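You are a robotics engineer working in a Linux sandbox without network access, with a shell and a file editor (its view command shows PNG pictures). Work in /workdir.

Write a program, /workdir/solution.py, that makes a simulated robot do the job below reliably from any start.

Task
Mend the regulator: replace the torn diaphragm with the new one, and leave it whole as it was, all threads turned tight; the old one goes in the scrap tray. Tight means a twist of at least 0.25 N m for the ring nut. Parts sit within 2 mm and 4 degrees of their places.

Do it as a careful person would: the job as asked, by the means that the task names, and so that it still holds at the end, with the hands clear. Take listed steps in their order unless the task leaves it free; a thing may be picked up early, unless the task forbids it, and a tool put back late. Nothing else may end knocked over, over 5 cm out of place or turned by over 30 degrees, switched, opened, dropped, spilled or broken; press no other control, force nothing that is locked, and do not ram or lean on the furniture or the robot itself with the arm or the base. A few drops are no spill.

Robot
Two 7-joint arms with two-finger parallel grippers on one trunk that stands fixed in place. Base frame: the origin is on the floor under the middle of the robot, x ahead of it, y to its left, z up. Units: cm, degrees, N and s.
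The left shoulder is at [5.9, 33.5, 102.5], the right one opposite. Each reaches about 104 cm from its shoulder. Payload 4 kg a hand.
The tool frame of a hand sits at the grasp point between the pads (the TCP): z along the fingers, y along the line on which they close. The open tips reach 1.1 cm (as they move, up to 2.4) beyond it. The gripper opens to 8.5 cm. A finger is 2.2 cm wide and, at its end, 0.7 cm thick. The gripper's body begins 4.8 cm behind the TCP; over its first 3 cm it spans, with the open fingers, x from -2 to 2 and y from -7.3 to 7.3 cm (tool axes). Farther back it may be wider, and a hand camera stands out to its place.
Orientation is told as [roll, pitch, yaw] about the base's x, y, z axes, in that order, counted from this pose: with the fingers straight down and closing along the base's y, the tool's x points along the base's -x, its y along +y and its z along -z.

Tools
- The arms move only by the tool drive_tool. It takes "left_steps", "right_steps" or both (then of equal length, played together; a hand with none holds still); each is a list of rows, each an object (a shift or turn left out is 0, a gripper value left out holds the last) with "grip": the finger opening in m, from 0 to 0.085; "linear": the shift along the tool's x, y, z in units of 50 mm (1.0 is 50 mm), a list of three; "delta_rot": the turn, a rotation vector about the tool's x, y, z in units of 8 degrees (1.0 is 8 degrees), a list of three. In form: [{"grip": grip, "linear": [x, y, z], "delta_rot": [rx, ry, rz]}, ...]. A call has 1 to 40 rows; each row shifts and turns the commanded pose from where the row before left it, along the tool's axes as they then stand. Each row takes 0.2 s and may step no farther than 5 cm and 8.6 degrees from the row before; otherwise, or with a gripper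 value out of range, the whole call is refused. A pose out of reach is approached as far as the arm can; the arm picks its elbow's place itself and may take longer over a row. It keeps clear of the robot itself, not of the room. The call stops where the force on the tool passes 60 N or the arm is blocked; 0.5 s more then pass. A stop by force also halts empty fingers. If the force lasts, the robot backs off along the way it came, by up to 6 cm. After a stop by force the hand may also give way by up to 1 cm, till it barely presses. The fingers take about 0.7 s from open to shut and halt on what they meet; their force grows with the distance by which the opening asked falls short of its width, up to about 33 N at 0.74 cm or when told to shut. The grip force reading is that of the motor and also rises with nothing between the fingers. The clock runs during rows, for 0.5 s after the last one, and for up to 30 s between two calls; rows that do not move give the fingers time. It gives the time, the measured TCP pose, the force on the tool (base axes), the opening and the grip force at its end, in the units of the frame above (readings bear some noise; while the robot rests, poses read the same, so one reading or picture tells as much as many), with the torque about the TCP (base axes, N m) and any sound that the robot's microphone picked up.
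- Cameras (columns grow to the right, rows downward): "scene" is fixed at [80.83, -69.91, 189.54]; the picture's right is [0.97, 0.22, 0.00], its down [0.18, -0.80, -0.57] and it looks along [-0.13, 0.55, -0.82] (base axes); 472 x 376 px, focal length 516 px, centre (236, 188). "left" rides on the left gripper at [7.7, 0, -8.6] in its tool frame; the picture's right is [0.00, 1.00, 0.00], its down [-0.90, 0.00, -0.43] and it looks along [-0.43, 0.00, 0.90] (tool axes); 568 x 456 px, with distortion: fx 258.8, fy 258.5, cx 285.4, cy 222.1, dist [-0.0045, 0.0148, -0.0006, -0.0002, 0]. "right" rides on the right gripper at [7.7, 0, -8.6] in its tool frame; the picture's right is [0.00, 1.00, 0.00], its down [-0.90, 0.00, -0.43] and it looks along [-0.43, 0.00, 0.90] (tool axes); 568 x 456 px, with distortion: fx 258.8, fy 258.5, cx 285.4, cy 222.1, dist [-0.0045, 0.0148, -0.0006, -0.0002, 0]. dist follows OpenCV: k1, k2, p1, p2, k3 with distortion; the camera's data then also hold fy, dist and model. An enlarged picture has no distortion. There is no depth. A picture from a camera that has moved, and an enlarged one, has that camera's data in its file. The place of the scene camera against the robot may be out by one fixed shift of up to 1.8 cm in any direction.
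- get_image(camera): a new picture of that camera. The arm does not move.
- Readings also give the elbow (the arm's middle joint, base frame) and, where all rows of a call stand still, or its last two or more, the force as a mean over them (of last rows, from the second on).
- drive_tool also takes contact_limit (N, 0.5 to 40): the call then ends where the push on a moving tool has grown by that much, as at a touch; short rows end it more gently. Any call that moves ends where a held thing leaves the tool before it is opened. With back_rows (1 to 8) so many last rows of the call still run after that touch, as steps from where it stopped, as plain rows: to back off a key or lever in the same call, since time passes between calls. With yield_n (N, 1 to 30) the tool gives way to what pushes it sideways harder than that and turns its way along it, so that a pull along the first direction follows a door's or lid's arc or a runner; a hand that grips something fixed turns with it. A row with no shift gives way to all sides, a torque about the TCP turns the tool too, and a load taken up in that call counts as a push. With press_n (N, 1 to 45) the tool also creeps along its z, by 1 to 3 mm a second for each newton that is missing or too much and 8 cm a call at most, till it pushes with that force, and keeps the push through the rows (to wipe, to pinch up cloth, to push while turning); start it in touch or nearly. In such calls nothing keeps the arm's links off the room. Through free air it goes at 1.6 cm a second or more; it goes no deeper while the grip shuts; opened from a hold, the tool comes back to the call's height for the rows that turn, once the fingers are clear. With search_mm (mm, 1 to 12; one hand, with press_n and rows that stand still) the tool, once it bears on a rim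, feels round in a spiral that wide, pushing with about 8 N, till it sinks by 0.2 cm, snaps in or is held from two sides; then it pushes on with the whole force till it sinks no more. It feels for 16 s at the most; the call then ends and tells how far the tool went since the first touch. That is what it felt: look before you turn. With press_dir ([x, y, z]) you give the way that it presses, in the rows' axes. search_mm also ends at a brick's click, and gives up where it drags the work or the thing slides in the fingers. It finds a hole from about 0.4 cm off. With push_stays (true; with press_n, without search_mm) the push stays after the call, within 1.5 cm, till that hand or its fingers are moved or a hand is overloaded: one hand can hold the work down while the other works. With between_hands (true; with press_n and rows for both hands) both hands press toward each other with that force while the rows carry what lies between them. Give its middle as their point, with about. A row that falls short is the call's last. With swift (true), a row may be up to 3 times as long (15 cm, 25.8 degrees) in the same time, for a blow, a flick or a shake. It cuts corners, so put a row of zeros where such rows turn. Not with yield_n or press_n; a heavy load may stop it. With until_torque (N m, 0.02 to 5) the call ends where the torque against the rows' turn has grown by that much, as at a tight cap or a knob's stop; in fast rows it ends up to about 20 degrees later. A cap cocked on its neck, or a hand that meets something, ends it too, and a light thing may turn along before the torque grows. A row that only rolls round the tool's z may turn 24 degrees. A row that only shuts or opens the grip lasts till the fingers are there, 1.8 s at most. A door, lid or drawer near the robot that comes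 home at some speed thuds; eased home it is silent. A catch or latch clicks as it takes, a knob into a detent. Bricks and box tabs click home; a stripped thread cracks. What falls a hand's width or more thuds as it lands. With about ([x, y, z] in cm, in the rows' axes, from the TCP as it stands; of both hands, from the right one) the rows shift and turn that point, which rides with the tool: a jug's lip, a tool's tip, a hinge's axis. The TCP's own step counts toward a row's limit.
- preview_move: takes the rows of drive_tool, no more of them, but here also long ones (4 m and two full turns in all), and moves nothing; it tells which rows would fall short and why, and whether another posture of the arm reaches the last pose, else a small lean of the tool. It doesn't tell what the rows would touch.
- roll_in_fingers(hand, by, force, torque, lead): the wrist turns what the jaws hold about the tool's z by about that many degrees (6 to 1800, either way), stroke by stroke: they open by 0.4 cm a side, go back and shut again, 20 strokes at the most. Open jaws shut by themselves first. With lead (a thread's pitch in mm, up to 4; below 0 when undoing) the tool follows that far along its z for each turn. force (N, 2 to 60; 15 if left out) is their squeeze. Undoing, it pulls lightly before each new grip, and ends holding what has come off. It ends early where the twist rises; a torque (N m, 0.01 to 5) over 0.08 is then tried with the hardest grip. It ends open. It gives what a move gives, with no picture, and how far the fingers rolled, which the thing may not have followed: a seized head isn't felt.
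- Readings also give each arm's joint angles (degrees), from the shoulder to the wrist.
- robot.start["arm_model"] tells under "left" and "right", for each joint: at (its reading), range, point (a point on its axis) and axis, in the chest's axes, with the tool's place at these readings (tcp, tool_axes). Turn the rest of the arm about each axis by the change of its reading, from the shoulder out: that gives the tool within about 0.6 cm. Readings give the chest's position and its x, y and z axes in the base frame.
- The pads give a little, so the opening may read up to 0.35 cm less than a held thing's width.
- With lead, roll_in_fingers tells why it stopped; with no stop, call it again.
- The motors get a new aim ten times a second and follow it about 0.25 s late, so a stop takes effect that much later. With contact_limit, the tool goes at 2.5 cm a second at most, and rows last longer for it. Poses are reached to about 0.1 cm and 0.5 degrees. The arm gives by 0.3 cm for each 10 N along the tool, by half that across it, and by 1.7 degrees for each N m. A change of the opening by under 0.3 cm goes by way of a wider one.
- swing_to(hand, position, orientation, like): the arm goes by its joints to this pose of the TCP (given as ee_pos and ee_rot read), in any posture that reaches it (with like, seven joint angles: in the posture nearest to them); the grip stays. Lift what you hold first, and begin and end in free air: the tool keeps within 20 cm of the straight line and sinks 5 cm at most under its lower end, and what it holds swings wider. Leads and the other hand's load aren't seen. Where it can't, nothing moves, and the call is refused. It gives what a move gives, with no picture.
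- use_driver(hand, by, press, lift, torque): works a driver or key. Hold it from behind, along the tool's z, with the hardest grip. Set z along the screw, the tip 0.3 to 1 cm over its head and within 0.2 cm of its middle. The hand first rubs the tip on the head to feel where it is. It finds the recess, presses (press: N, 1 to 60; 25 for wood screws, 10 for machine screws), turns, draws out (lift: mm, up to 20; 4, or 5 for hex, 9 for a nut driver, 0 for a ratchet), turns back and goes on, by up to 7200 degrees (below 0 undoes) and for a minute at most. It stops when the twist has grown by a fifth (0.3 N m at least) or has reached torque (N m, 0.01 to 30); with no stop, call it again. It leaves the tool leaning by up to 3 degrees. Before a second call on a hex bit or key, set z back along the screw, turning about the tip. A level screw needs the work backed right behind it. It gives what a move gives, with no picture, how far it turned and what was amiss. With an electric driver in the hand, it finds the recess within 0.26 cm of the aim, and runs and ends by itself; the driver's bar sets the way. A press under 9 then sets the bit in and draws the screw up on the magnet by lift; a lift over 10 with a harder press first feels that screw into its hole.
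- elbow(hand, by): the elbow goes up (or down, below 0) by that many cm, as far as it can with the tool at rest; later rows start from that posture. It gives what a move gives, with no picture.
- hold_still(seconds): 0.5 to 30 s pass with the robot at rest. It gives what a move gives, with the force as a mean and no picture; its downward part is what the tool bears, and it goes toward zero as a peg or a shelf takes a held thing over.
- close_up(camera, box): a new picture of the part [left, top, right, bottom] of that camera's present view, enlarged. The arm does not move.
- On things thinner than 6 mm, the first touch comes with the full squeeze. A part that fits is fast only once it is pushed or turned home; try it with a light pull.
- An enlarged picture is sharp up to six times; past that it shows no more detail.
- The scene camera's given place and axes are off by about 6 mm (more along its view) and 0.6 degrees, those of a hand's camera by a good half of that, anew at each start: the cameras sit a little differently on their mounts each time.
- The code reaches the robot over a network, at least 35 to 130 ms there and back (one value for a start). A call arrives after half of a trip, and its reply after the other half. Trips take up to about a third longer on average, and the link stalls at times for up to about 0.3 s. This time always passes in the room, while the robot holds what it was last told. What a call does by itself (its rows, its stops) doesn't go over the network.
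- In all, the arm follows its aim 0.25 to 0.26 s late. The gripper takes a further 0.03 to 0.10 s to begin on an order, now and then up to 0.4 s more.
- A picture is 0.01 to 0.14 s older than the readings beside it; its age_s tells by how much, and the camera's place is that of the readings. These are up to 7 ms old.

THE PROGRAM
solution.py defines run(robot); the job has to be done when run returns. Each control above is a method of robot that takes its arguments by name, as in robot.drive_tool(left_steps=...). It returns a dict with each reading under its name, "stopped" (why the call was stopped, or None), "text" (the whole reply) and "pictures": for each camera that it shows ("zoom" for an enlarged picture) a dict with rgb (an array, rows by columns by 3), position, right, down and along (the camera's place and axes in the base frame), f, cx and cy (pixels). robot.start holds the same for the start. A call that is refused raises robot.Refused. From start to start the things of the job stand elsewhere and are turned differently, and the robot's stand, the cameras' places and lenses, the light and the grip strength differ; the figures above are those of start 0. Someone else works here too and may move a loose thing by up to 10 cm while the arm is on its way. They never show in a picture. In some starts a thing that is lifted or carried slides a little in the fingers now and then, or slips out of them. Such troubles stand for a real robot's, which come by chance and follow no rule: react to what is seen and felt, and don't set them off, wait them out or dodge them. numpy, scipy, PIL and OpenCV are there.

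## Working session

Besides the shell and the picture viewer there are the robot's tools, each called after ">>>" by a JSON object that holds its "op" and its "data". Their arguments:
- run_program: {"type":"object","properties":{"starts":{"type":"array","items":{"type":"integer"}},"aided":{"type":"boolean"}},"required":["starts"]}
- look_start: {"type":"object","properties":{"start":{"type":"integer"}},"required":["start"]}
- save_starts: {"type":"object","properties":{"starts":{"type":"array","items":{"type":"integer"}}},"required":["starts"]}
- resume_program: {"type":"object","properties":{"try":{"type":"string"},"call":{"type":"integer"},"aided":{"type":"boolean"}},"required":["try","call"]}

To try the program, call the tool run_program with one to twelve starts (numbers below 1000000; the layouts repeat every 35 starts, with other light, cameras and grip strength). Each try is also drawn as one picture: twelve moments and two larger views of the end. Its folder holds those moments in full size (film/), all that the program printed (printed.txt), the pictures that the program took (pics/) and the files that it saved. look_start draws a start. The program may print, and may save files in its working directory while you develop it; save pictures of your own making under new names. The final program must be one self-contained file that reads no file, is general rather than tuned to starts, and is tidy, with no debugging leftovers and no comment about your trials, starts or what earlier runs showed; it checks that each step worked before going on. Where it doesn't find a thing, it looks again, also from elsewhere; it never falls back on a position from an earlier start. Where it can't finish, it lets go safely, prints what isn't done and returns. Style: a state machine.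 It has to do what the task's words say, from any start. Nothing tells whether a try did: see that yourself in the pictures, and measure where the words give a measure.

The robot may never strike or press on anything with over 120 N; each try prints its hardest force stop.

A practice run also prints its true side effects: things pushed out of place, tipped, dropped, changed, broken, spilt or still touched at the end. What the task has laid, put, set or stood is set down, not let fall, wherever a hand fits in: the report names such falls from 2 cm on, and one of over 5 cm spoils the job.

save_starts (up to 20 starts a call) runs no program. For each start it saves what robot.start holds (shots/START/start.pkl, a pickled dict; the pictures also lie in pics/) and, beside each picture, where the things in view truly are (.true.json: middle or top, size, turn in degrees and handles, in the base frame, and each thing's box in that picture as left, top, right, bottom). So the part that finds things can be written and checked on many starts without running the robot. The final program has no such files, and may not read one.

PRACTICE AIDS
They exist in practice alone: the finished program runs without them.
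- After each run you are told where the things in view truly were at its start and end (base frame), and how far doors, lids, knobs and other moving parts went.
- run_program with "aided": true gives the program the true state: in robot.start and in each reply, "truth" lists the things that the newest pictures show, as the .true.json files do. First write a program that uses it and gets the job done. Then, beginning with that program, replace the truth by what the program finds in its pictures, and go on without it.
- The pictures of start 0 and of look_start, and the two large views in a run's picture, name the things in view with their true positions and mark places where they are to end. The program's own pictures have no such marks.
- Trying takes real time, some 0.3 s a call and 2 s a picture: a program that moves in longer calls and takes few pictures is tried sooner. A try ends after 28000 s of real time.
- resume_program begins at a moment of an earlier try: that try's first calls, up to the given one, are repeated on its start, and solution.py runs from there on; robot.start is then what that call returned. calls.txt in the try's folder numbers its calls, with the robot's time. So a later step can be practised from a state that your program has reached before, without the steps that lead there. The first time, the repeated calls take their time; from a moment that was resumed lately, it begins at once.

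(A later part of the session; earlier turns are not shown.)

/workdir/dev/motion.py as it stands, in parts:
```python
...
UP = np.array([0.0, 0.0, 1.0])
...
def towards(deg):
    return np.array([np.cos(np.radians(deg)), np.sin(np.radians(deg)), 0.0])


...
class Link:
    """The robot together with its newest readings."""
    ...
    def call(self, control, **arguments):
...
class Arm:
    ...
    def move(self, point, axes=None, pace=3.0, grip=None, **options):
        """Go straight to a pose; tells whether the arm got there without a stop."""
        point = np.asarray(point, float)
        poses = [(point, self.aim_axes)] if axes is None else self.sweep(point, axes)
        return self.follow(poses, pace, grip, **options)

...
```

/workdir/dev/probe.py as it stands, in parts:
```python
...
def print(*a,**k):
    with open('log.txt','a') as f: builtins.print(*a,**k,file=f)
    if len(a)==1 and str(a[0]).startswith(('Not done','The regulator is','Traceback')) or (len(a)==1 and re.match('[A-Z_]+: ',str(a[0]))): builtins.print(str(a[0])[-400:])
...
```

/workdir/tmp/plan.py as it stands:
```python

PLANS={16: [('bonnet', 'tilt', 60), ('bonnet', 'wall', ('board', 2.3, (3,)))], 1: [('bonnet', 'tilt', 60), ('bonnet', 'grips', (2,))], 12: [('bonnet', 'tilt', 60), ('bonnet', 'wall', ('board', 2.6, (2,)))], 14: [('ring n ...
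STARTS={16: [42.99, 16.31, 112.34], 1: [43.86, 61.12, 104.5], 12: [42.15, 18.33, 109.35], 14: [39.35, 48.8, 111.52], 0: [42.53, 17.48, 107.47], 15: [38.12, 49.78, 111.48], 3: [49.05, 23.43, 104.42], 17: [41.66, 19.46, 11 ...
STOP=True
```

```bash
cd /workdir; ls runs/038_start73; cat runs/038_start73/printed.txt | head -60; cat runs/038_start73/log.txt | head -120; cat dev/probe.py
```

```text
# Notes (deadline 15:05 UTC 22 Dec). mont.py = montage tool
Geometry (table z=74): seat floor 79.5, neck rim top 80.4, nut tight 79.4-81.0 (dia 5.7), nut at thread start 80.0-81.6; pitch 2mm, 3 turns + ~13 deg
bonnet 79.9-84.6 (body dia 2.97, flange 4.2), black screw on top; spring dia 2.0 x 3.4 (80.1-83.5), diaphragm dia 4.2 x 2.3, stem dia 1.19
Order: body, diaphragm(stem up), spring, bonnet, nut. Bonnet lifts together with loose nut (nut hangs .5 lower). Spring stands on table fine.
Tips beyond TCP: 2.4 shut, 1.1 open. Commanded pose persists between calls; aim noise sd .04cm/.15deg per move. 3N per mm along z
Nut comes free only when pulled lightly while turning; roll_in_fingers undo kept turning & jammed (0.84Nm) -> use own strokes.
j7 limit: camera pointing at own shoulder (yaw==azimuth) is forbidden. wrist 30.95 behind TCP, shoulder-wrist max 73.5
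A row that falls short ends the call. Start 0 has a slip event (grip force drops to 0 for a moment) after lifting ~3cm.
Torque readings chatter +-0.4 when a tight nut is gripped. Layouts 20-34 kept unseen for final tests.
calls.txt
film
film.png
log.txt
meta.pkl
pics
printed.txt
solution.py
LAY_ASIDE: the spring is not in the fingers
SEARCH: the spring is nowhere to be seen
SEARCH: the spring is nowhere to be seen
SEARCH: the spring is nowhere to be seen
Not done: the new diaphragm is not in its place; the spring is not in its place; the bonnet is not in its place; the ring nut is not in its place; the torn diaphragm is not in the scrap tray; the ring nut is not tightened
0 SURVEY 
    fit#6 ring nut 2 q 0.32 d [ 0.07 -0.   -1.17] tilt 0.0 err [ 0.32  0.49 -0.57] 
    fit#13 ring nut 7 q 0.82 d [-0.26 -0.52  0.58] tilt 0.0 err [ 0.06 -0.03  0.01] [ 0.43 -0.24 -0.23 -0.16  0.16  0.11]
43 SEARCH new diaphragm
    fit#18 diaphragm 3 q 0.88 d [ 0.    0.   -0.06] tilt 0.2 err [ 0.03  0.02 -0.05] 
    fit#18 diaphragm 1 q 0.85 d [ 0.01 -0.01 -0.  ] tilt 0.2 err [ 0.04  0.01 -0.05] 
    fit#18 diaphragm 1 q 0.99 d [ 0.01  0.   -0.  ] tilt 0.2 err [ 0.04  0.02 -0.05] 
    fit#18 diaphragm 1 q 0.86 d [-0.02  0.   -0.  ] tilt 0.2 err [ 0.01  0.02 -0.05] 
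    fit#18 diaphragm 3 q 0.79 d [-0.    0.   -0.07] tilt 178.1 err [0.03 0.02 0.28] 
    fit#18 diaphragm 1 q 0.75 d [ 0.01 -0.01 -0.  ] tilt 178.1 err [0.03 0.02 0.28] 
    fit#18 diaphragm 1 q 0.96 d [ 0.01  0.   -0.  ] tilt 178.1 err [0.03 0.03 0.28] 
    fit#18 diaphragm 1 q 0.70 d [-0.02 -0.   -0.  ] tilt 178.1 err [0.01 0.02 0.28] 
    fit#18 diaphragm 3 q 0.16 d [ 0.11 -0.04 -0.75] tilt 142.6 err [-0.29  0.12  1.08] 
    fit#18 diaphragm 3 q 0.20 d [ 0.27 -0.07 -1.09] tilt 41.4 err [0.12 0.02 0.52] 
  LOCATE#18 new diaphragm at [59.1  16.73 74.51] -> (array([59.13, 16.62, 75.05]), 'tilt 0') true ([59.1, 16.6, 75.1], 0) 2.3s
69 UNSCREW 
159 LAY_ASIDE ring nut
    drop left [63.36 -7.03 74.01] slant -0 lean 0 twist 134
    lower 0.04
    fit#19 ring nut 1 q 0.94 d [-0.04  0.08  0.  ] tilt 0.0 err [-0.03  0.05  0.01] 
172 LAY_ASIDE bonnet
    drop left [66.36 22.97 74.01] slant 0 lean 0 twist 114
    lower -0.07
    fit#20 bonnet 1 q 0.86 d [ 0.01 -0.01  0.  ] tilt 0.0 err [ 0.03 -0.02  0.01] 
199 LAY_ASIDE spring
LAY_ASIDE: the spring is not in the fingers
213 SEARCH spring
    fit#23 spring 3 q 0.22 d [-0.08 -0.04 -0.23] tilt 1.3  
    fit#23 spring 3 q 0.25 d [-0.22 -0.46 -0.11] tilt 32.9  
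    fit#23 spring 3 q 0.24 d [-0.05  0.28  0.  ] tilt 14.4  
    fit#23 spring 3 q 0.21 d [ 0.19 -0.52 -0.15] tilt 3.3  
    fit#23 spring 3 q 0.31 d [-0.08 -0.02  0.22] tilt 45.3  
  LOCATE#23 spring at [64.36  4.97 81.71] -> None true None 4.5s
    fit#43 bonnet 7 q 0.71 d [-0.07 -0.06 -0.  ] tilt 0.0 err [-0.05 -0.08  0.01] [ 0.09  0.5  -0.11 -0.42  0.5  -0.05]
  LOCATE#46 spring at [ 98.28 -29.87  74.51] -> None true None 1.7s
  LOCATE#53 spring at [62.72 14.54 74.51] -> None true None 1.6s
  LOCATE#56 spring at [60.5  24.03 74.51] -> None true None 1.4s
SEARCH: the spring is nowhere to be seen
387 SEARCH spring
    fit#59 spring 3 q 0.21 d [-0.06 -0.04 -0.21] tilt 0.5  
    fit#59 spring 3 q 0.25 d [-0.26 -0.19  0.14] tilt 14.1  
    fit#59 spring 3 q 0.29 d [ 0.02 -0.24 -0.14] tilt 15.1  
    fit#59 spring 3 q 0.20 d [-0.06  0.06 -0.09] tilt 35.4  
    fit#59 spring 3 q 0.28 d [-0.    0.06  0.29] tilt 44.3  
  LOCATE#59 spring at [64.36  4.97 81.71] -> None true None 4.0s
  LOCATE#72 spring at [ 98.02 -30.76  74.51] -> None true None 1.2s
  LOCATE#79 spring at [62.8  14.54 74.51] -> None true None 1.9s
  LOCATE#82 spring at [60.6  23.79 74.51] -> None true None 1.8s
SEARCH: the spring is nowhere to be seen
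527 SEARCH spring
    fit#85 spring 3 q 0.23 d [-0.08 -0.07 -0.23] tilt 1.4  
    fit#85 spring 3 q 0.30 d [-0.25  0.01 -0.28] tilt 27.0  
    fit#85 spring 3 q 0.25 d [-0.24 -0.13  0.04] tilt 15.2  
    fit#85 spring 3 q 0.26 d [0.12 0.19 0.29] tilt 32.8  
    fit#85 spring 3 q 0.28 d [-0.09  0.07  0.14] tilt 43.4  
  LOCATE#85 spring at [64.36  4.97 81.71] -> None true None 4.3s
   ! 607.1 ['right hand out of reach, approached as far as the arm can: row 1 (row 1: joint 1 at its end (1 is at the shoul']
  LOCATE#98 spring at [ 98.   -30.53  74.51] -> None true None 2.2s
  LOCATE#105 spring at [62.71 14.41 74.51] -> None true None 1.9s
  LOCATE#108 spring at [60.41 23.97 74.51] -> None true None 1.8s
SEARCH: the spring is nowhere to be seen
708 SEARCH spring
Not done: the new diaphragm is not in its place; the spring is not in its place; the bonnet is not in its place; the ring nut is not in its place; the torn diaphragm is not in the scrap tray; the ring nut is not tightened
cpu 64


# ---- development probe (not part of the final program)
import pickle, time, traceback, re
np.set_printoptions(precision=2, suppress=True, linewidth=200)
import builtins
def print(*a,**k):
    with open('log.txt','a') as f: builtins.print(*a,**k,file=f)
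    if len(a)==1 and str(a[0]).startswith(('Not done','The regulator is','Traceback')) or (len(a)==1 and re.match('[A-Z_]+: ',str(a[0]))): builtins.print(str(a[0])[-400:])
META=[]; TRUTH={}; JOB=[None]; TAG=['']
NAMES={'new diaphragm':'diaphragm'}
def _true(part):
    t=TRUTH.get(NAMES.get(part.name,part.name)); return t
_call=Link.call
def call(self,control,**k):
    r=_call(self,control,**k)
    for t in r.get('truth') or []:
        if 'centre' in t: TRUTH[t['name']]=t
    if control in('get_image','close_up'):
        pic=list(r['pictures'].values())[0]; J=JOB[0]; b=J.bench
        META.append(dict(tag=TAG[0],cam=k['camera'],pic={a:v for a,v in pic.items() if a!='rgb'},truth=r.get('truth'),
            mount=J.hand.camera.mount.copy() if J.hand else None,
            bench=dict(foot=b.foot,yaw=b.yaw,tray=b.tray and tuple(b.tray),board=b.board and tuple(b.board),poses={p.name:p.pose and (p.pose.base,p.pose.axis) for p in b.parts},stack=[p.name for p in b.stack]),
            now={a:v for a,v in self.now.items() if a not in('pictures','truth','text','arm_model')}))
        pickle.dump(META,open('meta.pkl','wb'))
    elif control=='drive_tool':
        x=[l for l in r['text'].split('\n') if not l.startswith(('left_','right_','t:','chest','left joints','right joints')) and 'times; it has' not in l and 'as much as was asked' not in l and 'torque grew' not in l]
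        if x: print('   !',r.get('t'),[l[:110] for l in x])
    return r
Link.call=call
_fit=fit_shape
def fit_shape(views,shape,guess,shifts,turns=(),others=(),mount=None):
    p,q=_fit(views,shape,guess,shifts,turns,others,mount)
    n={NUT:'ring nut',BONNET:'bonnet',SPRING:'spring',DISC:'diaphragm',TORN:'torn diaphragm',WHOLE_TOP:'ring nut'}.get(shape); t=TRUTH.get(n)
    e='' if not t or t['tilt']>3 else 'err %s'%(p.base-[*t['centre'][:2],t['foot_top_z'][0]])
    if VERBOSE or q<.6: print('    fit#%d'%len(META),n,len(views),'q %.2f'%q,'d',p.base-guess.base,'tilt %.1f'%p.tilt,e,'' if mount is None else mount)
    return p,q
_lower=Hand.lower
def lower(self,h,*a):
    _lower(self,h,*a); print('    lower %.2f'%self.height_over(h))
_roll=Hand.roll
def roll(self,d,*a,**k):
    t=self.present_twist(); r=_roll(self,d,*a,**k)
    if d<0 and self.gap<6: print('    roll %.0f -> %.0f'%(d,self.present_twist()-t),self.reading('wrist_torque'),self.reading('gripper_force'))
    return r
Hand.roll=roll
Hand.lower=lower
_next=Job.next_step
def next_step(self):
    s=_next(self); TAG[0]=s[0].name+' '+(s[1].name if s[1] else '')
    print('%.0f'%self.link.now['t'],TAG[0],end='\n' if VERBOSE else '; '); return s
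Job.next_step=next_step
_drop=Job.drop
def drop(self,g,t):
    r=_drop(self,g,t)
    if VERBOSE: print('    drop',self.hand.side,r[0],'slant %.0f lean %.0f twist %.0f'%(self.hand.hold.lean_for(0),angle(r[1][:,2],-UP),self.hand.twist(*r)))
    return r
Job.drop=drop
VERBOSE=True
def run(robot):
    JOB[0]=Job(robot); t=time.process_time()
    try: JOB[0].run()
    except Exception: print(traceback.format_exc()[-1500:])
    print('cpu %.0f'%(time.process_time()-t))
_locate=locate
def locate(bench,part,views,point):
    t0=time.process_time(); p=_locate(bench,part,views,point); t=_true(part)
    META[-1]['locate']=(part.name,point); pickle.dump(META,open('meta.pkl','wb'))
    print('  LOCATE#%d'%len(META),part.name,'at',point,'->',None if p is None else (p.at(part.shape.height/2),'tilt %.0f'%p.tilt),'true',t and (t['centre'],t['tilt']),'%.1fs'%(time.process_time()-t0))
    return p
```

```bash
cd /workdir; cat tmp/t31.py; cat runs/038_start73/calls.txt | sed -n 55,130p | cut -c1-200; ls runs/038_start73/film
```

```text
exec(open('/workdir/dev/off.py').read())
M=load(sys.argv[1]); ims=[]
for i in map(int,sys.argv[2:]):
    m=M[i-1]; im=rgb(m)[:,:,::-1].copy(); cv2.putText(im,f'{i} {m["tag"]}',(3,18),0,.6,(0,0,255),1); ims.append(cv2.resize(im,(426,342),interpolation=cv2.INTER_AREA)); print(i,m['tag'],m['now']['t'],{k:v['centre'] for k,v in m['T'].items()})
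sheet(ims,3)
55 79.6 s drive_tool
56 80.4 s drive_tool
57 83.4 s drive_tool
58 85.1 s drive_tool
59 85.8 s drive_tool
60 93.4 s drive_tool
61 94.2 s drive_tool
62 95.5 s drive_tool
63 96.3 s drive_tool
64 98.1 s drive_tool
65 103.4 s drive_tool
66 104.2 s drive_tool
67 105.8 s drive_tool
68 106.6 s drive_tool
69 114.2 s drive_tool
70 115.0 s drive_tool
71 116.3 s drive_tool
72 117.1 s drive_tool
73 118.9 s drive_tool
74 124.2 s drive_tool
75 125.0 s drive_tool
76 126.6 s drive_tool
77 127.4 s drive_tool
78 135.2 s drive_tool
79 135.9 s drive_tool
80 137.3 s drive_tool
81 138.1 s drive_tool
82 140.3 s drive_tool
83 145.6 s drive_tool
84 146.3 s drive_tool
85 148.4 s drive_tool
86 149.2 s drive_tool
87 156.8 s drive_tool
88 157.6 s drive_tool
89 158.9 s drive_tool
90 160.9 s drive_tool
91 163.9 s drive_tool
92 164.6 s drive_tool
93 167.0 s drive_tool
94 168.1 s drive_tool
95 169.5 s drive_tool
96 170.5 s drive_tool
97 171.8 s drive_tool
98 171.8 s close_up
99 173.2 s drive_tool
100 177.2 s drive_tool
101 178.1 s drive_tool
102 179.9 s drive_tool
103 181.1 s drive_tool
104 183.3 s drive_tool
105 187.9 s drive_tool
106 190.7 s drive_tool
107 193.2 s drive_tool
108 194.3 s drive_tool
109 195.7 s drive_tool
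110 197.3 s drive_tool
111 198.8 s drive_tool
112 198.9 s close_up
113 200.7 s drive_tool
114 205.0 s drive_tool
115 205.8 s drive_tool
116 206.7 s drive_tool
117 208.5 s drive_tool
118 209.7 s drive_tool
119 211.1 s drive_tool
120 212.2 s drive_tool
121 213.4 s drive_tool
122 214.3 s drive_tool
123 217.9 s drive_tool
124 218.7 s drive_tool
125 218.8 s close_up
126 222.5 s drive_tool
127 223.3 s drive_tool
128 223.4 s close_up
129 224.2 s drive_tool
130 228.0 s drive_tool
00_0s.png
01_24s.png
02_48s.png
03_85s.png
04_124s.png
05_167s.png
06_210s.png
07_271s.png
08_341s.png
09_470s.png
10_593s.png
11_714s.png
```

View /workdir/runs/038_start73/film.png

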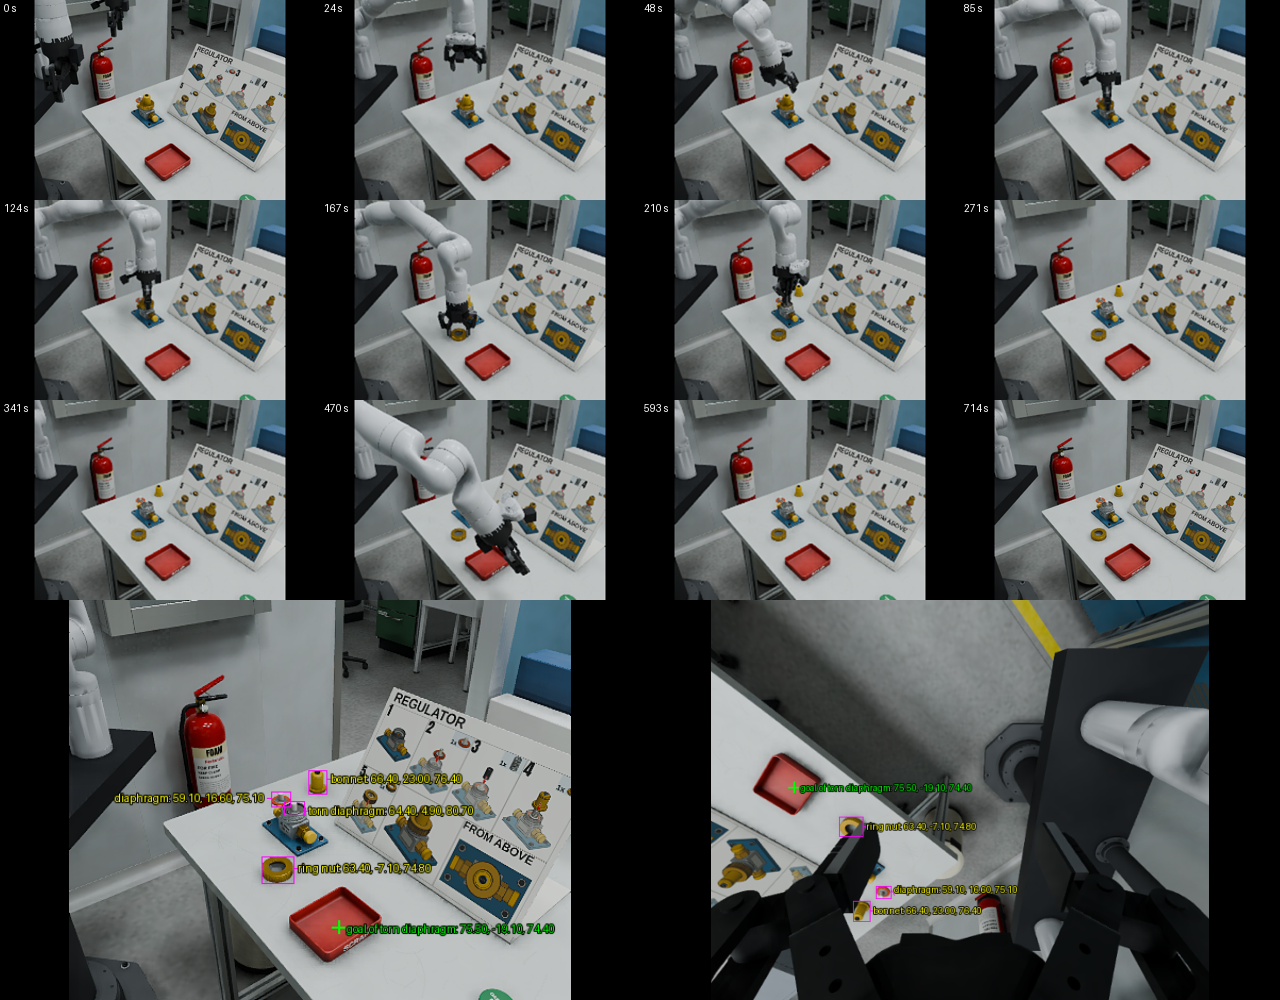

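```bash
cd /workdir; cat > solution.py <<'EOF'
import numpy as np, cv2
def show(r, tag):
    print(tag, r.get('t'), r.get('left_ee_pos'), r.get('left_finger_gap'), r.get('left_ft_force'), [(t['name'], t.get('centre'), t.get('tilt')) for t in r.get('truth') or [] if 'centre' in t])
def zoom(robot, P, tag):
    r = robot.get_image(camera='scene'); p = r['pictures']['scene']
    d = np.array(P) - p['position']
    u = p['cx'] + p['f']*(d@np.array(p['right']))/(d@np.array(p['along'])); v = p['cy'] + p['f']*(d@np.array(p['down']))/(d@np.array(p['along']))
    r = robot.close_up(camera='scene', box=[int(u-40), int(v-32), int(u+40), int(v+32)]); show(r, tag)
def run(robot):
    show(robot.start, 'start'); print(robot.start['text'])
    zoom(robot, [64.4, 5, 83], 'scene')
    r = robot.get_image(camera='left'); show(r, 'left')
    r = robot.get_image(camera='right'); show(r, 'right')
EOF
```

```text
(no output)
```

>>> {"op": "resume_program", "data": {"try": "038_start73", "call": 104, "aided": true}}

```text
start 73: the program ran to its end; ended at 182 s after 4 calls; force stops 0; side effects: reg bonnet is still touched; picture: runs/039_start73/film.png
truly, at the start (base frame, cm): diaphragm middle [59.1, 16.6, 75.1], turned -38.0 degrees; bonnet middle [64.3, 5.0, 82.3], turned -45.0 degrees; ring nut middle [64.3, 5.0, 80.2], turned -45.0 degrees; scrap tray top [75.5, -19.1, 74.4], turned 47.0 degrees; scrap tray middle [75.5, -19.1, 75.2], turned 47.0 degrees
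truly, at the end (base frame, cm): diaphragm middle [59.1, 16.6, 75.1], turned -38.0 degrees; spring middle [64.3, 4.8, 81.8], turned -46.0 degrees; bonnet middle [64.3, 4.8, 88.0], turned -43.0 degrees; ring nut middle [63.4, -7.1, 74.8], turned -21.0 degrees; torn diaphragm middle [64.3, 4.9, 80.7], turned -45.0 degrees; scrap tray top [75.5, -19.1, 74.4], turned 47.0 degrees; regulator leaflet middle [93.8, 2.6, 87.3], turned -42.0 degrees; scrap tray middle [75.5, -19.1, 75.2], turned 47.0 degrees
start 181.7 [64.29, 4.72, 89.82] 2.94 [0.6, 0.0, -0.8] [('diaphragm', [59.1, 16.6, 75.1], 0), ('bonnet', [64.3, 4.7, 88.1], 1), ('ring nut', [63.4, -7.1, 74.8], 0), ('regulator leaflet', [93.8, 2.6, 87.3], 0), ('scrap tray', [75.5, -19.1, 75.2], 0)]
t: 181.7
left_ee_pos: [64.29, 4.72, 89.82]
left_ee_rot: [0.0, 0.0, 150.0]
left_ft_force: [0.6, 0.0, -0.8]
left_wrist_torque: [0.0, 0.03, -0.06]
left_finger_gap: 2.94
left_gripper_force: 28.6
left_joint angles: [11.0, 61.0, -47.9, 46.7, 40.7, 84.6, -13.8]
left_elbow: [42.06, 26.66, 123.37]
right_ee_pos: [35.92, -32.87, 114.63]
right_ee_rot: [0.0, -0.2, -90.0]
right_ft_force: [0.8, -0.4, 0.1]
right_wrist_torque: [0.01, 0.05, -0.01]
right_finger_gap: 8.51
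right_gripper_force: 0.1
right_joint angles: [-49.1, -1.3, -47.1, 89.0, -0.8, 91.9, 92.0]
right_elbow: [4.33, -32.23, 144.46]
left joints allow a turn about the tool's z of: [190.0, -180.0]
chest position: [-0.01, -0.0, 102.49]
chest axes: [[1.0, 0.0, 0.0], [0.0, 1.0, 0.0], [0.0, 0.0, 1.0]]
scene None None None None [('diaphragm', [59.1, 16.6, 75.1], 0), ('spring', [64.3, 4.8, 81.8], 0), ('bonnet', [64.3, 4.7, 88.0], 1), ('ring nut', [63.4, -7.1, 74.8], 0), ('torn diaphragm', [64.3, 4.9, 80.7], 0), ('regulator leaflet', [93.8, 2.6, 87.3], 0), ('scrap tray', [75.5, -19.1, 75.2], 0)]
left None None None None [('diaphragm', [59.1, 16.6, 75.1], 0), ('spring', [64.3, 4.8, 81.8], 0), ('bonnet', [64.3, 4.8, 88.0], 1), ('ring nut', [63.4, -7.1, 74.8], 0), ('torn diaphragm', [64.3, 4.9, 80.7], 0), ('regulator leaflet', [93.8, 2.6, 87.3], 0), ('scrap tray', [75.5, -19.1, 75.2], 0)]
right None None None None [('diaphragm', [59.1, 16.6, 75.1], 0), ('spring', [64.3, 4.8, 81.8], 0), ('bonnet', [64.3, 4.8, 88.0], 1), ('ring nut', [63.4, -7.1, 74.8], 0), ('torn diaphragm', [64.3, 4.9, 80.7], 0), ('regulator leaflet', [93.8, 2.6, 87.3], 0), ('scrap tray', [75.5, -19.1, 75.2], 0)]
```

>>> {"op": "resume_program", "data": {"try": "038_start73", "call": 112, "aided": true}}

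```text
start 73: the program ran to its end; ended at 197 s after 4 calls; force stops 0; side effects: none; picture: runs/040_start73/film.png
truly, at the start (base frame, cm): diaphragm middle [59.1, 16.6, 75.1], turned -38.0 degrees; bonnet middle [64.3, 5.0, 82.3], turned -45.0 degrees; ring nut middle [64.3, 5.0, 80.2], turned -45.0 degrees; scrap tray top [75.5, -19.1, 74.4], turned 47.0 degrees; scrap tray middle [75.5, -19.1, 75.2], turned 47.0 degrees
truly, at the end (base frame, cm): diaphragm middle [59.1, 16.6, 75.1], turned -38.0 degrees; spring middle [64.3, 4.8, 81.8], turned -46.0 degrees; bonnet middle [66.4, 22.9, 76.4], turned 92.0 degrees; ring nut middle [63.4, -7.1, 74.8], turned -21.0 degrees; torn diaphragm middle [64.3, 4.9, 80.7], turned -45.0 degrees; scrap tray top [75.5, -19.1, 74.4], turned 47.0 degrees; regulator leaflet middle [93.8, 2.6, 87.3], turned -42.0 degrees
start 196.9 [66.39, 23.09, 91.1] 8.52 [-0.7, -0.4, 0.2] [('diaphragm', [59.1, 16.6, 75.1], 0), ('bonnet', [66.4, 22.9, 76.4], 0), ('ring nut', [63.4, -7.1, 74.8], 0), ('regulator leaflet', [93.8, 2.6, 87.3], 0)]
5.33 times; it has an f, cx and cy of its own
scene None None None None [('diaphragm', [59.1, 16.6, 75.1], 0), ('spring', [64.3, 4.8, 81.8], 0), ('bonnet', [66.4, 22.9, 76.4], 0), ('ring nut', [63.4, -7.1, 74.8], 0), ('torn diaphragm', [64.3, 4.9, 80.7], 0), ('regulator leaflet', [93.8, 2.6, 87.3], 0)]
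left None None None None [('diaphragm', [59.1, 16.6, 75.1], 0), ('spring', [64.3, 4.8, 81.8], 0), ('bonnet', [66.4, 22.9, 76.4], 0), ('ring nut', [63.4, -7.1, 74.8], 0), ('torn diaphragm', [64.3, 4.9, 80.7], 0), ('regulator leaflet', [93.8, 2.6, 87.3], 0)]
right None None None None [('diaphragm', [59.1, 16.6, 75.1], 0), ('spring', [64.3, 4.8, 81.8], 0), ('bonnet', [66.4, 22.9, 76.4], 0), ('ring nut', [63.4, -7.1, 74.8], 0), ('torn diaphragm', [64.3, 4.9, 80.7], 0), ('regulator leaflet', [93.8, 2.6, 87.3], 0)]
```

```bash
cd /workdir; export OMP_NUM_THREADS=1; python3 tmp/t31.py 038_start73 19 20 21 22 23 24
```

```text
19 LAY_ASIDE ring nut 171.8 {'diaphragm': [59.1, 16.6, 75.1], 'bonnet': [64.3, 5.0, 82.3], 'ring nut': [63.4, -7.1, 74.8], 'scrap tray': [75.5, -19.1, 75.2], 'regulator leaflet': [93.8, 2.6, 87.3], 'seal pack': [92.3, -38.5, 75.0], 'gasket tin': [99.0, -31.1, 74.9]}
20 LAY_ASIDE bonnet 198.8 {'diaphragm': [59.1, 16.6, 75.1], 'bonnet': [66.4, 23.0, 76.4], 'ring nut': [63.4, -7.1, 74.8], 'regulator leaflet': [93.8, 2.6, 87.3]}
21 SEARCH spring 218.7 {'diaphragm': [59.1, 16.6, 75.1], 'bonnet': [66.4, 23.0, 76.4], 'ring nut': [63.4, -7.1, 74.8], 'torn diaphragm': [64.4, 4.9, 80.7], 'regulator leaflet': [93.8, 2.6, 87.3], 'scrap tray': [75.5, -19.1, 75.2]}
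22 SEARCH spring 223.3 {'diaphragm': [59.1, 16.6, 75.1], 'bonnet': [66.4, 23.0, 76.4], 'ring nut': [63.4, -7.1, 74.8], 'torn diaphragm': [64.4, 4.9, 80.7], 'scrap tray': [75.5, -19.1, 75.2], 'regulator leaflet': [93.8, 2.6, 87.3]}
23 SEARCH spring 228.0 {'diaphragm': [59.1, 16.6, 75.1], 'bonnet': [66.4, 23.0, 76.4], 'ring nut': [63.4, -7.1, 74.8], 'torn diaphragm': [64.4, 4.9, 80.7], 'regulator leaflet': [93.8, 2.6, 87.3], 'scrap tray': [75.5, -19.1, 75.2]}
24 SEARCH spring 236.9 {'diaphragm': [59.1, 16.6, 75.1], 'bonnet': [66.4, 23.0, 76.4], 'ring nut': [63.4, -7.1, 74.8], 'torn diaphragm': [64.4, 4.9, 80.7], 'scrap tray': [75.5, -19.1, 75.2], 'regulator leaflet': [93.8, 2.6, 87.3]}
```

>>> {"op": "resume_program", "data": {"try": "038_start73", "call": 118, "aided": true}}

```text
start 73: the program ran to its end; ended at 208 s after 4 calls; force stops 0; side effects: reg spring is still touched; picture: runs/041_start73/film.png
truly, at the start (base frame, cm): diaphragm middle [59.1, 16.6, 75.1], turned -38.0 degrees; bonnet middle [64.3, 5.0, 82.3], turned -45.0 degrees; ring nut middle [64.3, 5.0, 80.2], turned -45.0 degrees; scrap tray top [75.5, -19.1, 74.4], turned 47.0 degrees; scrap tray middle [75.5, -19.1, 75.2], turned 47.0 degrees
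truly, at the end (base frame, cm): diaphragm middle [59.1, 16.6, 75.1], turned -38.0 degrees; spring middle [64.4, 4.9, 81.8], turned -46.0 degrees; bonnet middle [66.4, 22.9, 76.4], turned 92.0 degrees; ring nut middle [63.4, -7.1, 74.8], turned -21.0 degrees; torn diaphragm middle [64.3, 4.9, 80.7], turned -45.0 degrees; scrap tray top [75.5, -19.1, 74.4], turned 47.0 degrees; scrap tray middle [75.5, -19.1, 75.2], turned 47.0 degrees; regulator leaflet middle [93.8, 2.6, 87.3], turned -42.0 degrees
start 207.5 [64.39, 4.88, 83.65] 1.91 [0.7, 0.1, 0.1] [('diaphragm', [59.1, 16.6, 75.1], 0), ('spring', [64.4, 4.9, 81.8], 0), ('bonnet', [66.4, 22.9, 76.4], 0), ('ring nut', [63.4, -7.1, 74.8], 0), ('torn diaphragm', [64.3, 4.9, 80.7], 0), ('scrap tray', [75.5, -19.1, 75.2], 0), ('regulator leaflet', [93.8, 2.6, 87.3], 0)]
t: 207.5
left_ee_pos: [64.39, 4.88, 83.65]
left_ee_rot: [0.0, -0.2, 149.9]
left_ft_force: [0.7, 0.1, 0.1]
left_mean force: [0.03, 0.2, -0.37]
left_wrist_torque: [-0.03, -0.02, 0.01]
left_finger_gap: 1.91
left_gripper_force: 28.9
left_joint angles: [10.1, 64.3, -45.9, 51.6, 41.5, 77.3, -15.2]
left_elbow: [43.26, 27.48, 121.16]
right_ee_pos: [35.93, -32.89, 114.62]
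right_ee_rot: [0.0, -0.2, -90.0]
right_ft_force: [0.2, 1.2, -0.4]
right_mean force: [0.24, -0.17, 0.17]
right_wrist_torque: [0.0, 0.01, 0.01]
right_finger_gap: 8.51
right_gripper_force: 0.1
right_joint angles: [-49.0, -1.3, -47.0, 89.0, -0.8, 91.9, 92.0]
right_elbow: [4.4, -32.18, 144.59]
left joints allow a turn about the tool's z of: [200.0, -190.0]
chest position: [-0.01, -0.0, 102.49]
chest axes: [[1.0, 0.0, 0.0], [0.0, 1.0, 0.0], [0.0, 0.0, 1.0]]
scene None None None None [('diaphragm', [59.1, 16.6, 75.1], 0), ('spring', [64.4, 4.9, 81.8], 0), ('bonnet', [66.4, 22.9, 76.4], 0), ('ring nut', [63.4, -7.1, 74.8], 0), ('torn diaphragm', [64.3, 4.9, 80.7], 0), ('scrap tray', [75.5, -19.1, 75.2], 0), ('regulator leaflet', [93.8, 2.6, 87.3], 0)]
left None None None None [('diaphragm', [59.1, 16.6, 75.1], 0), ('spring', [64.4, 4.9, 81.8], 0), ('bonnet', [66.4, 22.9, 76.4], 0), ('ring nut', [63.4, -7.1, 74.8], 0), ('torn diaphragm', [64.3, 4.9, 80.7], 0), ('scrap tray', [75.5, -19.1, 75.2], 0), ('regulator leaflet', [93.8, 2.6, 87.3], 0)]
right None None None None [('diaphragm', [59.1, 16.6, 75.1], 0), ('spring', [64.4, 4.9, 81.8], 0), ('bonnet', [66.4, 22.9, 76.4], 0), ('ring nut', [63.4, -7.1, 74.8], 0), ('torn diaphragm', [64.3, 4.9, 80.7], 0), ('scrap tray', [75.5, -19.1, 75.2], 0), ('regulator leaflet', [93.8, 2.6, 87.3], 0)]
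```

View /workdir/runs/038_start73/film/06_210s.png

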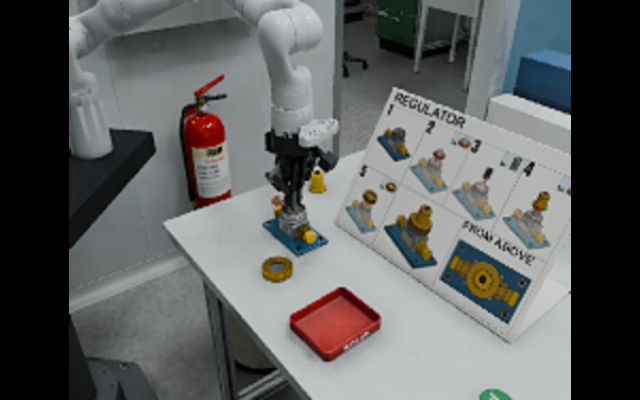

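```bash
cd /workdir; cat dev/motion.py > solution.py; cat >> solution.py <<'EOF'

np.set_printoptions(precision=2, suppress=True, linewidth=200)
def show(r, tag):
    print(tag, r.get('t'), r.get('left_ee_pos'), r.get('left_finger_gap'), r.get('left_ft_force'), r.get('stopped'), [(t['name'][:4], t.get('centre'), t.get('tilt')) for t in r.get('truth') or [] if t['name'] in ('spring','bonnet','torn diaphragm')])
def run(robot):
    link = Link(robot)
    class A(Arm):
        def __init__(s, link, side):
            s.link, s.side = link, side; s.aim, s.aim_axes = s.position, s.axes; s.in_free_air = False
    arm = A(link, 'left'); show(link.now, 'start')
    home = arm.aim.copy(); home[:2] = [64.35, 4.97]
    for i, d in enumerate([0, .1, .2, .2, .3, .3, .3, .4, .4, .4, .5, .5, .5, .5]):
        off = d*towards(i*100)
        arm.move(home + off + UP*1.0, pace=1.05); 
        arm.move(home + off + UP*2.5, pace=1.05); show(link.now, '  mid')
        arm.move(home + off + UP*5.8, pace=1.05)
        r = link.call('get_image', camera='left'); show(link.now, 'top d=%.1f' % d)
        sp = [t for t in r['truth'] if t['name']=='spring']
        if not sp or sp[0]['centre'][2] > 82 or sp[0]['tilt'] > 5: 
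            link.call('get_image', camera='scene'); show(link.now, 'scene'); break
        arm.move(home + UP*5.0, pace=1.05)
        arm.move(home, pace=.5, contact_limit=4); show(link.now, '  down')
EOF
```

```text
(no output)
```

>>> {"op": "resume_program", "data": {"try": "038_start73", "call": 103, "aided": true}}

```text
start 73: the program ran to its end; ended at 209 s after 29 calls; force stops 0; side effects: reg bonnet is still touched; picture: runs/042_start73/film.png
truly, at the start (base frame, cm): diaphragm middle [59.1, 16.6, 75.1], turned -38.0 degrees; bonnet middle [64.3, 5.0, 82.3], turned -45.0 degrees; ring nut middle [64.3, 5.0, 80.2], turned -45.0 degrees; scrap tray top [75.5, -19.1, 74.4], turned 47.0 degrees; scrap tray middle [75.5, -19.1, 75.2], turned 47.0 degrees
truly, at the end (base frame, cm): diaphragm middle [59.1, 16.6, 75.1], turned -38.0 degrees; spring middle [64.1, 4.5, 84.8], turned -44.0 degrees; bonnet middle [64.7, 5.2, 88.1], turned -43.0 degrees; ring nut middle [63.4, -7.1, 74.8], turned -21.0 degrees; torn diaphragm middle [64.3, 4.9, 80.7], turned -44.0 degrees; scrap tray top [75.5, -19.1, 74.4], turned 47.0 degrees; regulator leaflet middle [93.8, 2.6, 87.3], turned -42.0 degrees; scrap tray middle [75.5, -19.1, 75.2], turned 47.0 degrees
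start 179.4 [64.31, 4.88, 84.07] 2.95 [2.1, 2.1, 0.2] None [('bonn', [64.3, 4.9, 82.3], 1)]
  mid 181.3 [64.35, 4.85, 86.54] 2.95 [-0.2, 0.0, -0.7] None [('bonn', [64.3, 4.9, 84.8], 1)]
top d=0.0 182.7 [64.35, 4.94, 89.93] 2.95 [-0.6, -0.3, 0.1] None [('spri', [64.4, 4.8, 81.8], 0), ('bonn', [64.3, 4.9, 88.2], 1), ('torn', [64.3, 5.0, 80.7], 0)]
  down 186.1 [64.3, 4.92, 84.16] 2.95 [0.0, 0.3, -0.3] None [('spri', [64.4, 4.8, 81.8], 0), ('bonn', [64.3, 4.9, 82.4], 1), ('torn', [64.3, 5.0, 80.7], 0)]
  mid 187.8 [64.49, 4.92, 86.71] 2.95 [0.2, -0.2, -1.1] None [('spri', [64.4, 4.9, 81.8], 0), ('bonn', [64.5, 4.9, 84.9], 1), ('torn', [64.3, 5.0, 80.7], 0)]
top d=0.1 189.2 [64.32, 4.91, 90.14] 2.95 [0.3, -0.2, -0.5] None [('spri', [64.4, 4.9, 81.8], 0), ('bonn', [64.3, 4.9, 88.4], 1), ('torn', [64.3, 5.0, 80.7], 0)]
  down 192.6 [64.41, 4.93, 84.04] 2.95 [-1.2, 0.4, -0.2] None [('spri', [64.4, 4.9, 81.8], 0), ('bonn', [64.4, 5.0, 82.3], 0), ('torn', [64.3, 5.0, 80.7], 0)]
  mid 194.5 [64.16, 4.83, 86.69] 2.95 [0.6, 0.1, -0.5] None [('spri', [64.3, 4.9, 81.8], 1), ('bonn', [64.1, 4.9, 84.9], 1), ('torn', [64.3, 5.0, 80.7], 0)]
top d=0.2 195.9 [64.2, 4.78, 89.85] 2.95 [-0.7, -0.4, -1.3] None [('spri', [64.4, 4.9, 81.8], 0), ('bonn', [64.2, 4.8, 88.1], 1), ('torn', [64.3, 5.0, 80.7], 0)]
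  down 199.3 [64.33, 4.92, 84.05] 2.95 [-0.3, 0.5, -1.2] None [('spri', [64.4, 4.9, 81.8], 0), ('bonn', [64.3, 4.9, 82.3], 0), ('torn', [64.3, 5.0, 80.7], 0)]
  mid 201.0 [64.5, 4.63, 86.65] 2.95 [0.4, -0.1, -1.2] None [('spri', [64.4, 4.8, 81.8], 1), ('bonn', [64.5, 4.7, 84.9], 0), ('torn', [64.3, 5.0, 80.7], 0)]
top d=0.2 202.4 [64.56, 4.79, 89.85] 2.95 [0.3, 0.0, -1.6] None [('spri', [64.4, 4.9, 81.8], 0), ('bonn', [64.5, 4.8, 88.1], 0), ('torn', [64.3, 5.0, 80.7], 0)]
  down 205.8 [64.35, 4.88, 84.04] 2.95 [0.0, 1.1, 0.5] None [('spri', [64.4, 4.9, 81.8], 0), ('bonn', [64.3, 4.9, 82.3], 0), ('torn', [64.3, 5.0, 80.7], 0)]
  mid 207.5 [64.57, 5.06, 86.53] 2.95 [0.2, -0.3, 0.6] None [('spri', [64.4, 4.9, 81.8], 5), ('bonn', [64.6, 5.1, 84.8], 0), ('torn', [64.3, 4.9, 80.7], 0)]
top d=0.3 208.9 [64.74, 5.16, 89.87] 2.95 [0.3, -0.3, -1.2] None [('spri', [64.2, 4.6, 84.9], 27), ('bonn', [64.7, 5.2, 88.1], 0), ('torn', [64.3, 4.9, 80.7], 0)]
scene 208.9 [64.74, 5.16, 89.87] 2.95 [0.3, -0.3, -1.2] None [('spri', [64.2, 4.6, 84.9], 28), ('bonn', [64.7, 5.2, 88.1], 0), ('torn', [64.3, 4.9, 80.7], 0)]
```

```bash
cd /workdir
cat tmp/ed.py; cat dev/tumble.py; cat tmp/mkplan.py
```

```text
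def sub(f,a,b):
    f='/workdir/dev/'+f+'.py'; s=open(f).read(); assert s.count(a)==1,(f,a,s.count(a)); open(f,'w').write(s.replace(a,b))
def between(f,a,b,new):
    f='/workdir/dev/'+f+'.py'; s=open(f).read(); i=s.index(a); j=s.index(b,i) if b else len(s); open(f,'w').write(s[:i]+new+s[j:])


# ---- development only: tumbles parts on purpose, to practise the recovery
_next3=Job.next_step
TODO=[]; KEEP={}
def sabotage(self,part,kind,x):
    b=self.bench; spots=self.spots(part); print('  SABOTAGE',part.name,kind,x)
    tilts=[x,-x] if kind in('tilt','over') else [0]
    keep=part.topples,part.grips; part.topples=180
    if kind=='wall':
        pts=b.map.points.reshape(-1,3); d=(b.board if x[0]=='board' else b.tray).distance(pts+UP*1.5)
        spots=sorted(pts[(abs(d-x[1])<.1)&b.map.holds(pts)&(np.linalg.norm(pts-b.foot,axis=1)>9)],key=lambda p:span(p-b.foot))[:30]
        part.grips=tuple(part.grips[i] for i in x[2]); tilts=[part.lying_tilts[0],-part.lying_tilts[0]]
    try:
        if not self.hand.hold: self.fetch(part,spots,tilts)
        goal,axes=self.drop(spots,tilts+([np.sign(x)*60] if kind=='tilt' else []))
    finally: part.topples,part.grips=keep
    h=self.hand
    if kind in('wall','over'):
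        h.set_down(goal,axes); part.pose=None; return
    if kind=='tilt': goal=goal+UP*(1.0 if part is not b.nut else 0.3)
    if kind=='fall': goal=goal+UP*x
    if kind=='off': goal=flat(b.foot)+UP*(b.top()+.8)+x*unit(flat(goal-b.foot)); axes=h.aim_axes
    h.travel(h.hold.tool_point(goal,axes),axes); h.set_grip(h.hold.width+1.5); h.force(8); h.check_hold()
def next_step3(self):
    s=_next3(self); b=self.bench
    if b.map is None:
        TODO[:]=PLANS[min(PLANS,key=lambda k:np.linalg.norm(np.subtract(STARTS[k],self.link.now['left_ee_pos'])))]
        return s
    part=s[1] or (b.old if s[0] is State.SCRAP else None)
    if s[0] is State.SEARCH:
        for p in list(KEEP):
            if KEEP[p][1]: p.grips=KEEP.pop(p)[0]
        t=_true(part)
        if t and t['centre'][2]<60: return State.DONE,None
    if s[0] in(State.LAY_ASIDE,State.SCRAP) and not self.hand.hold and part in KEEP: KEEP[part][1]=True
    if TODO and TODO[0][1] in('wall','over','grips') and s[0] is State.LAY_ASIDE and not self.hand.hold and part.name==TODO[0][0] and part.pose.tilt>45:
        name,kind,x=TODO.pop(0)
        if kind=='grips':
            KEEP[part]=[part.grips,True]; part.grips=tuple(part.grips[i] for i in x); print('  SABOTAGE grips',x); return s
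        try: sabotage(self,part,kind,x)
        except Trouble as e: print('  (sabotage) '+str(e))
        return self.next_step()
    calm=all(p.pose and (p in b.stack or b.stands_free(p) or p is b.old and b.over_tray(p.middle)) or (self.hand.hold and self.hand.hold.part is p and abs(self.hand.hold.lean_for(0))<30) for p in b.parts) and not b.in_doubt*len(b.stack)
    if s[0] in(State.UNSCREW,State.LAY_ASIDE,State.SCRAP,State.FIT) and calm:
        for p in list(KEEP): p.grips=KEEP.pop(p)[0]
        while TODO and TODO[0][1] in('wall','over','grips'): print('  (skipped)',TODO.pop(0))
        if not TODO and STOP: return State.DONE,None
        if TODO:
            name,kind,x=TODO[0]; p=[q for q in b.parts if q.name==name][0]
            if kind=='off': ok=p is part
            else: ok=not self.hand.hold and (p not in b.stack or p is part)
            if ok:
                TODO.pop(0)
                try: sabotage(self,p,kind,x)
                except Trouble as e: print('  (sabotage) '+str(e))
                return self.next_step()
    return s
Job.next_step=next_step3
MOST_VISITS=20
_take=Hand.take
def take(self,g):
    print('    take',self.side,g.part.name,'w %.1f lean0 %.0f tool lean %.0f'%(g.width,g.hold.lean_for(0),angle(g.axes[:,2],-UP))); _take(self,g); print('    gap %.2f'%self.gap)
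Hand.take=take
import pickle,sys
def mk(plans,stop=True):
    st={k:pickle.load(open(f'/workdir/shots/{k}/start.pkl','rb'))['left_ee_pos'] for k in plans}
    open('/workdir/tmp/plan.py','w').write(f'\nPLANS={plans!r}\nSTARTS={ {k:[float(x) for x in v] for k,v in st.items()}!r}\nSTOP={stop}\n')
```

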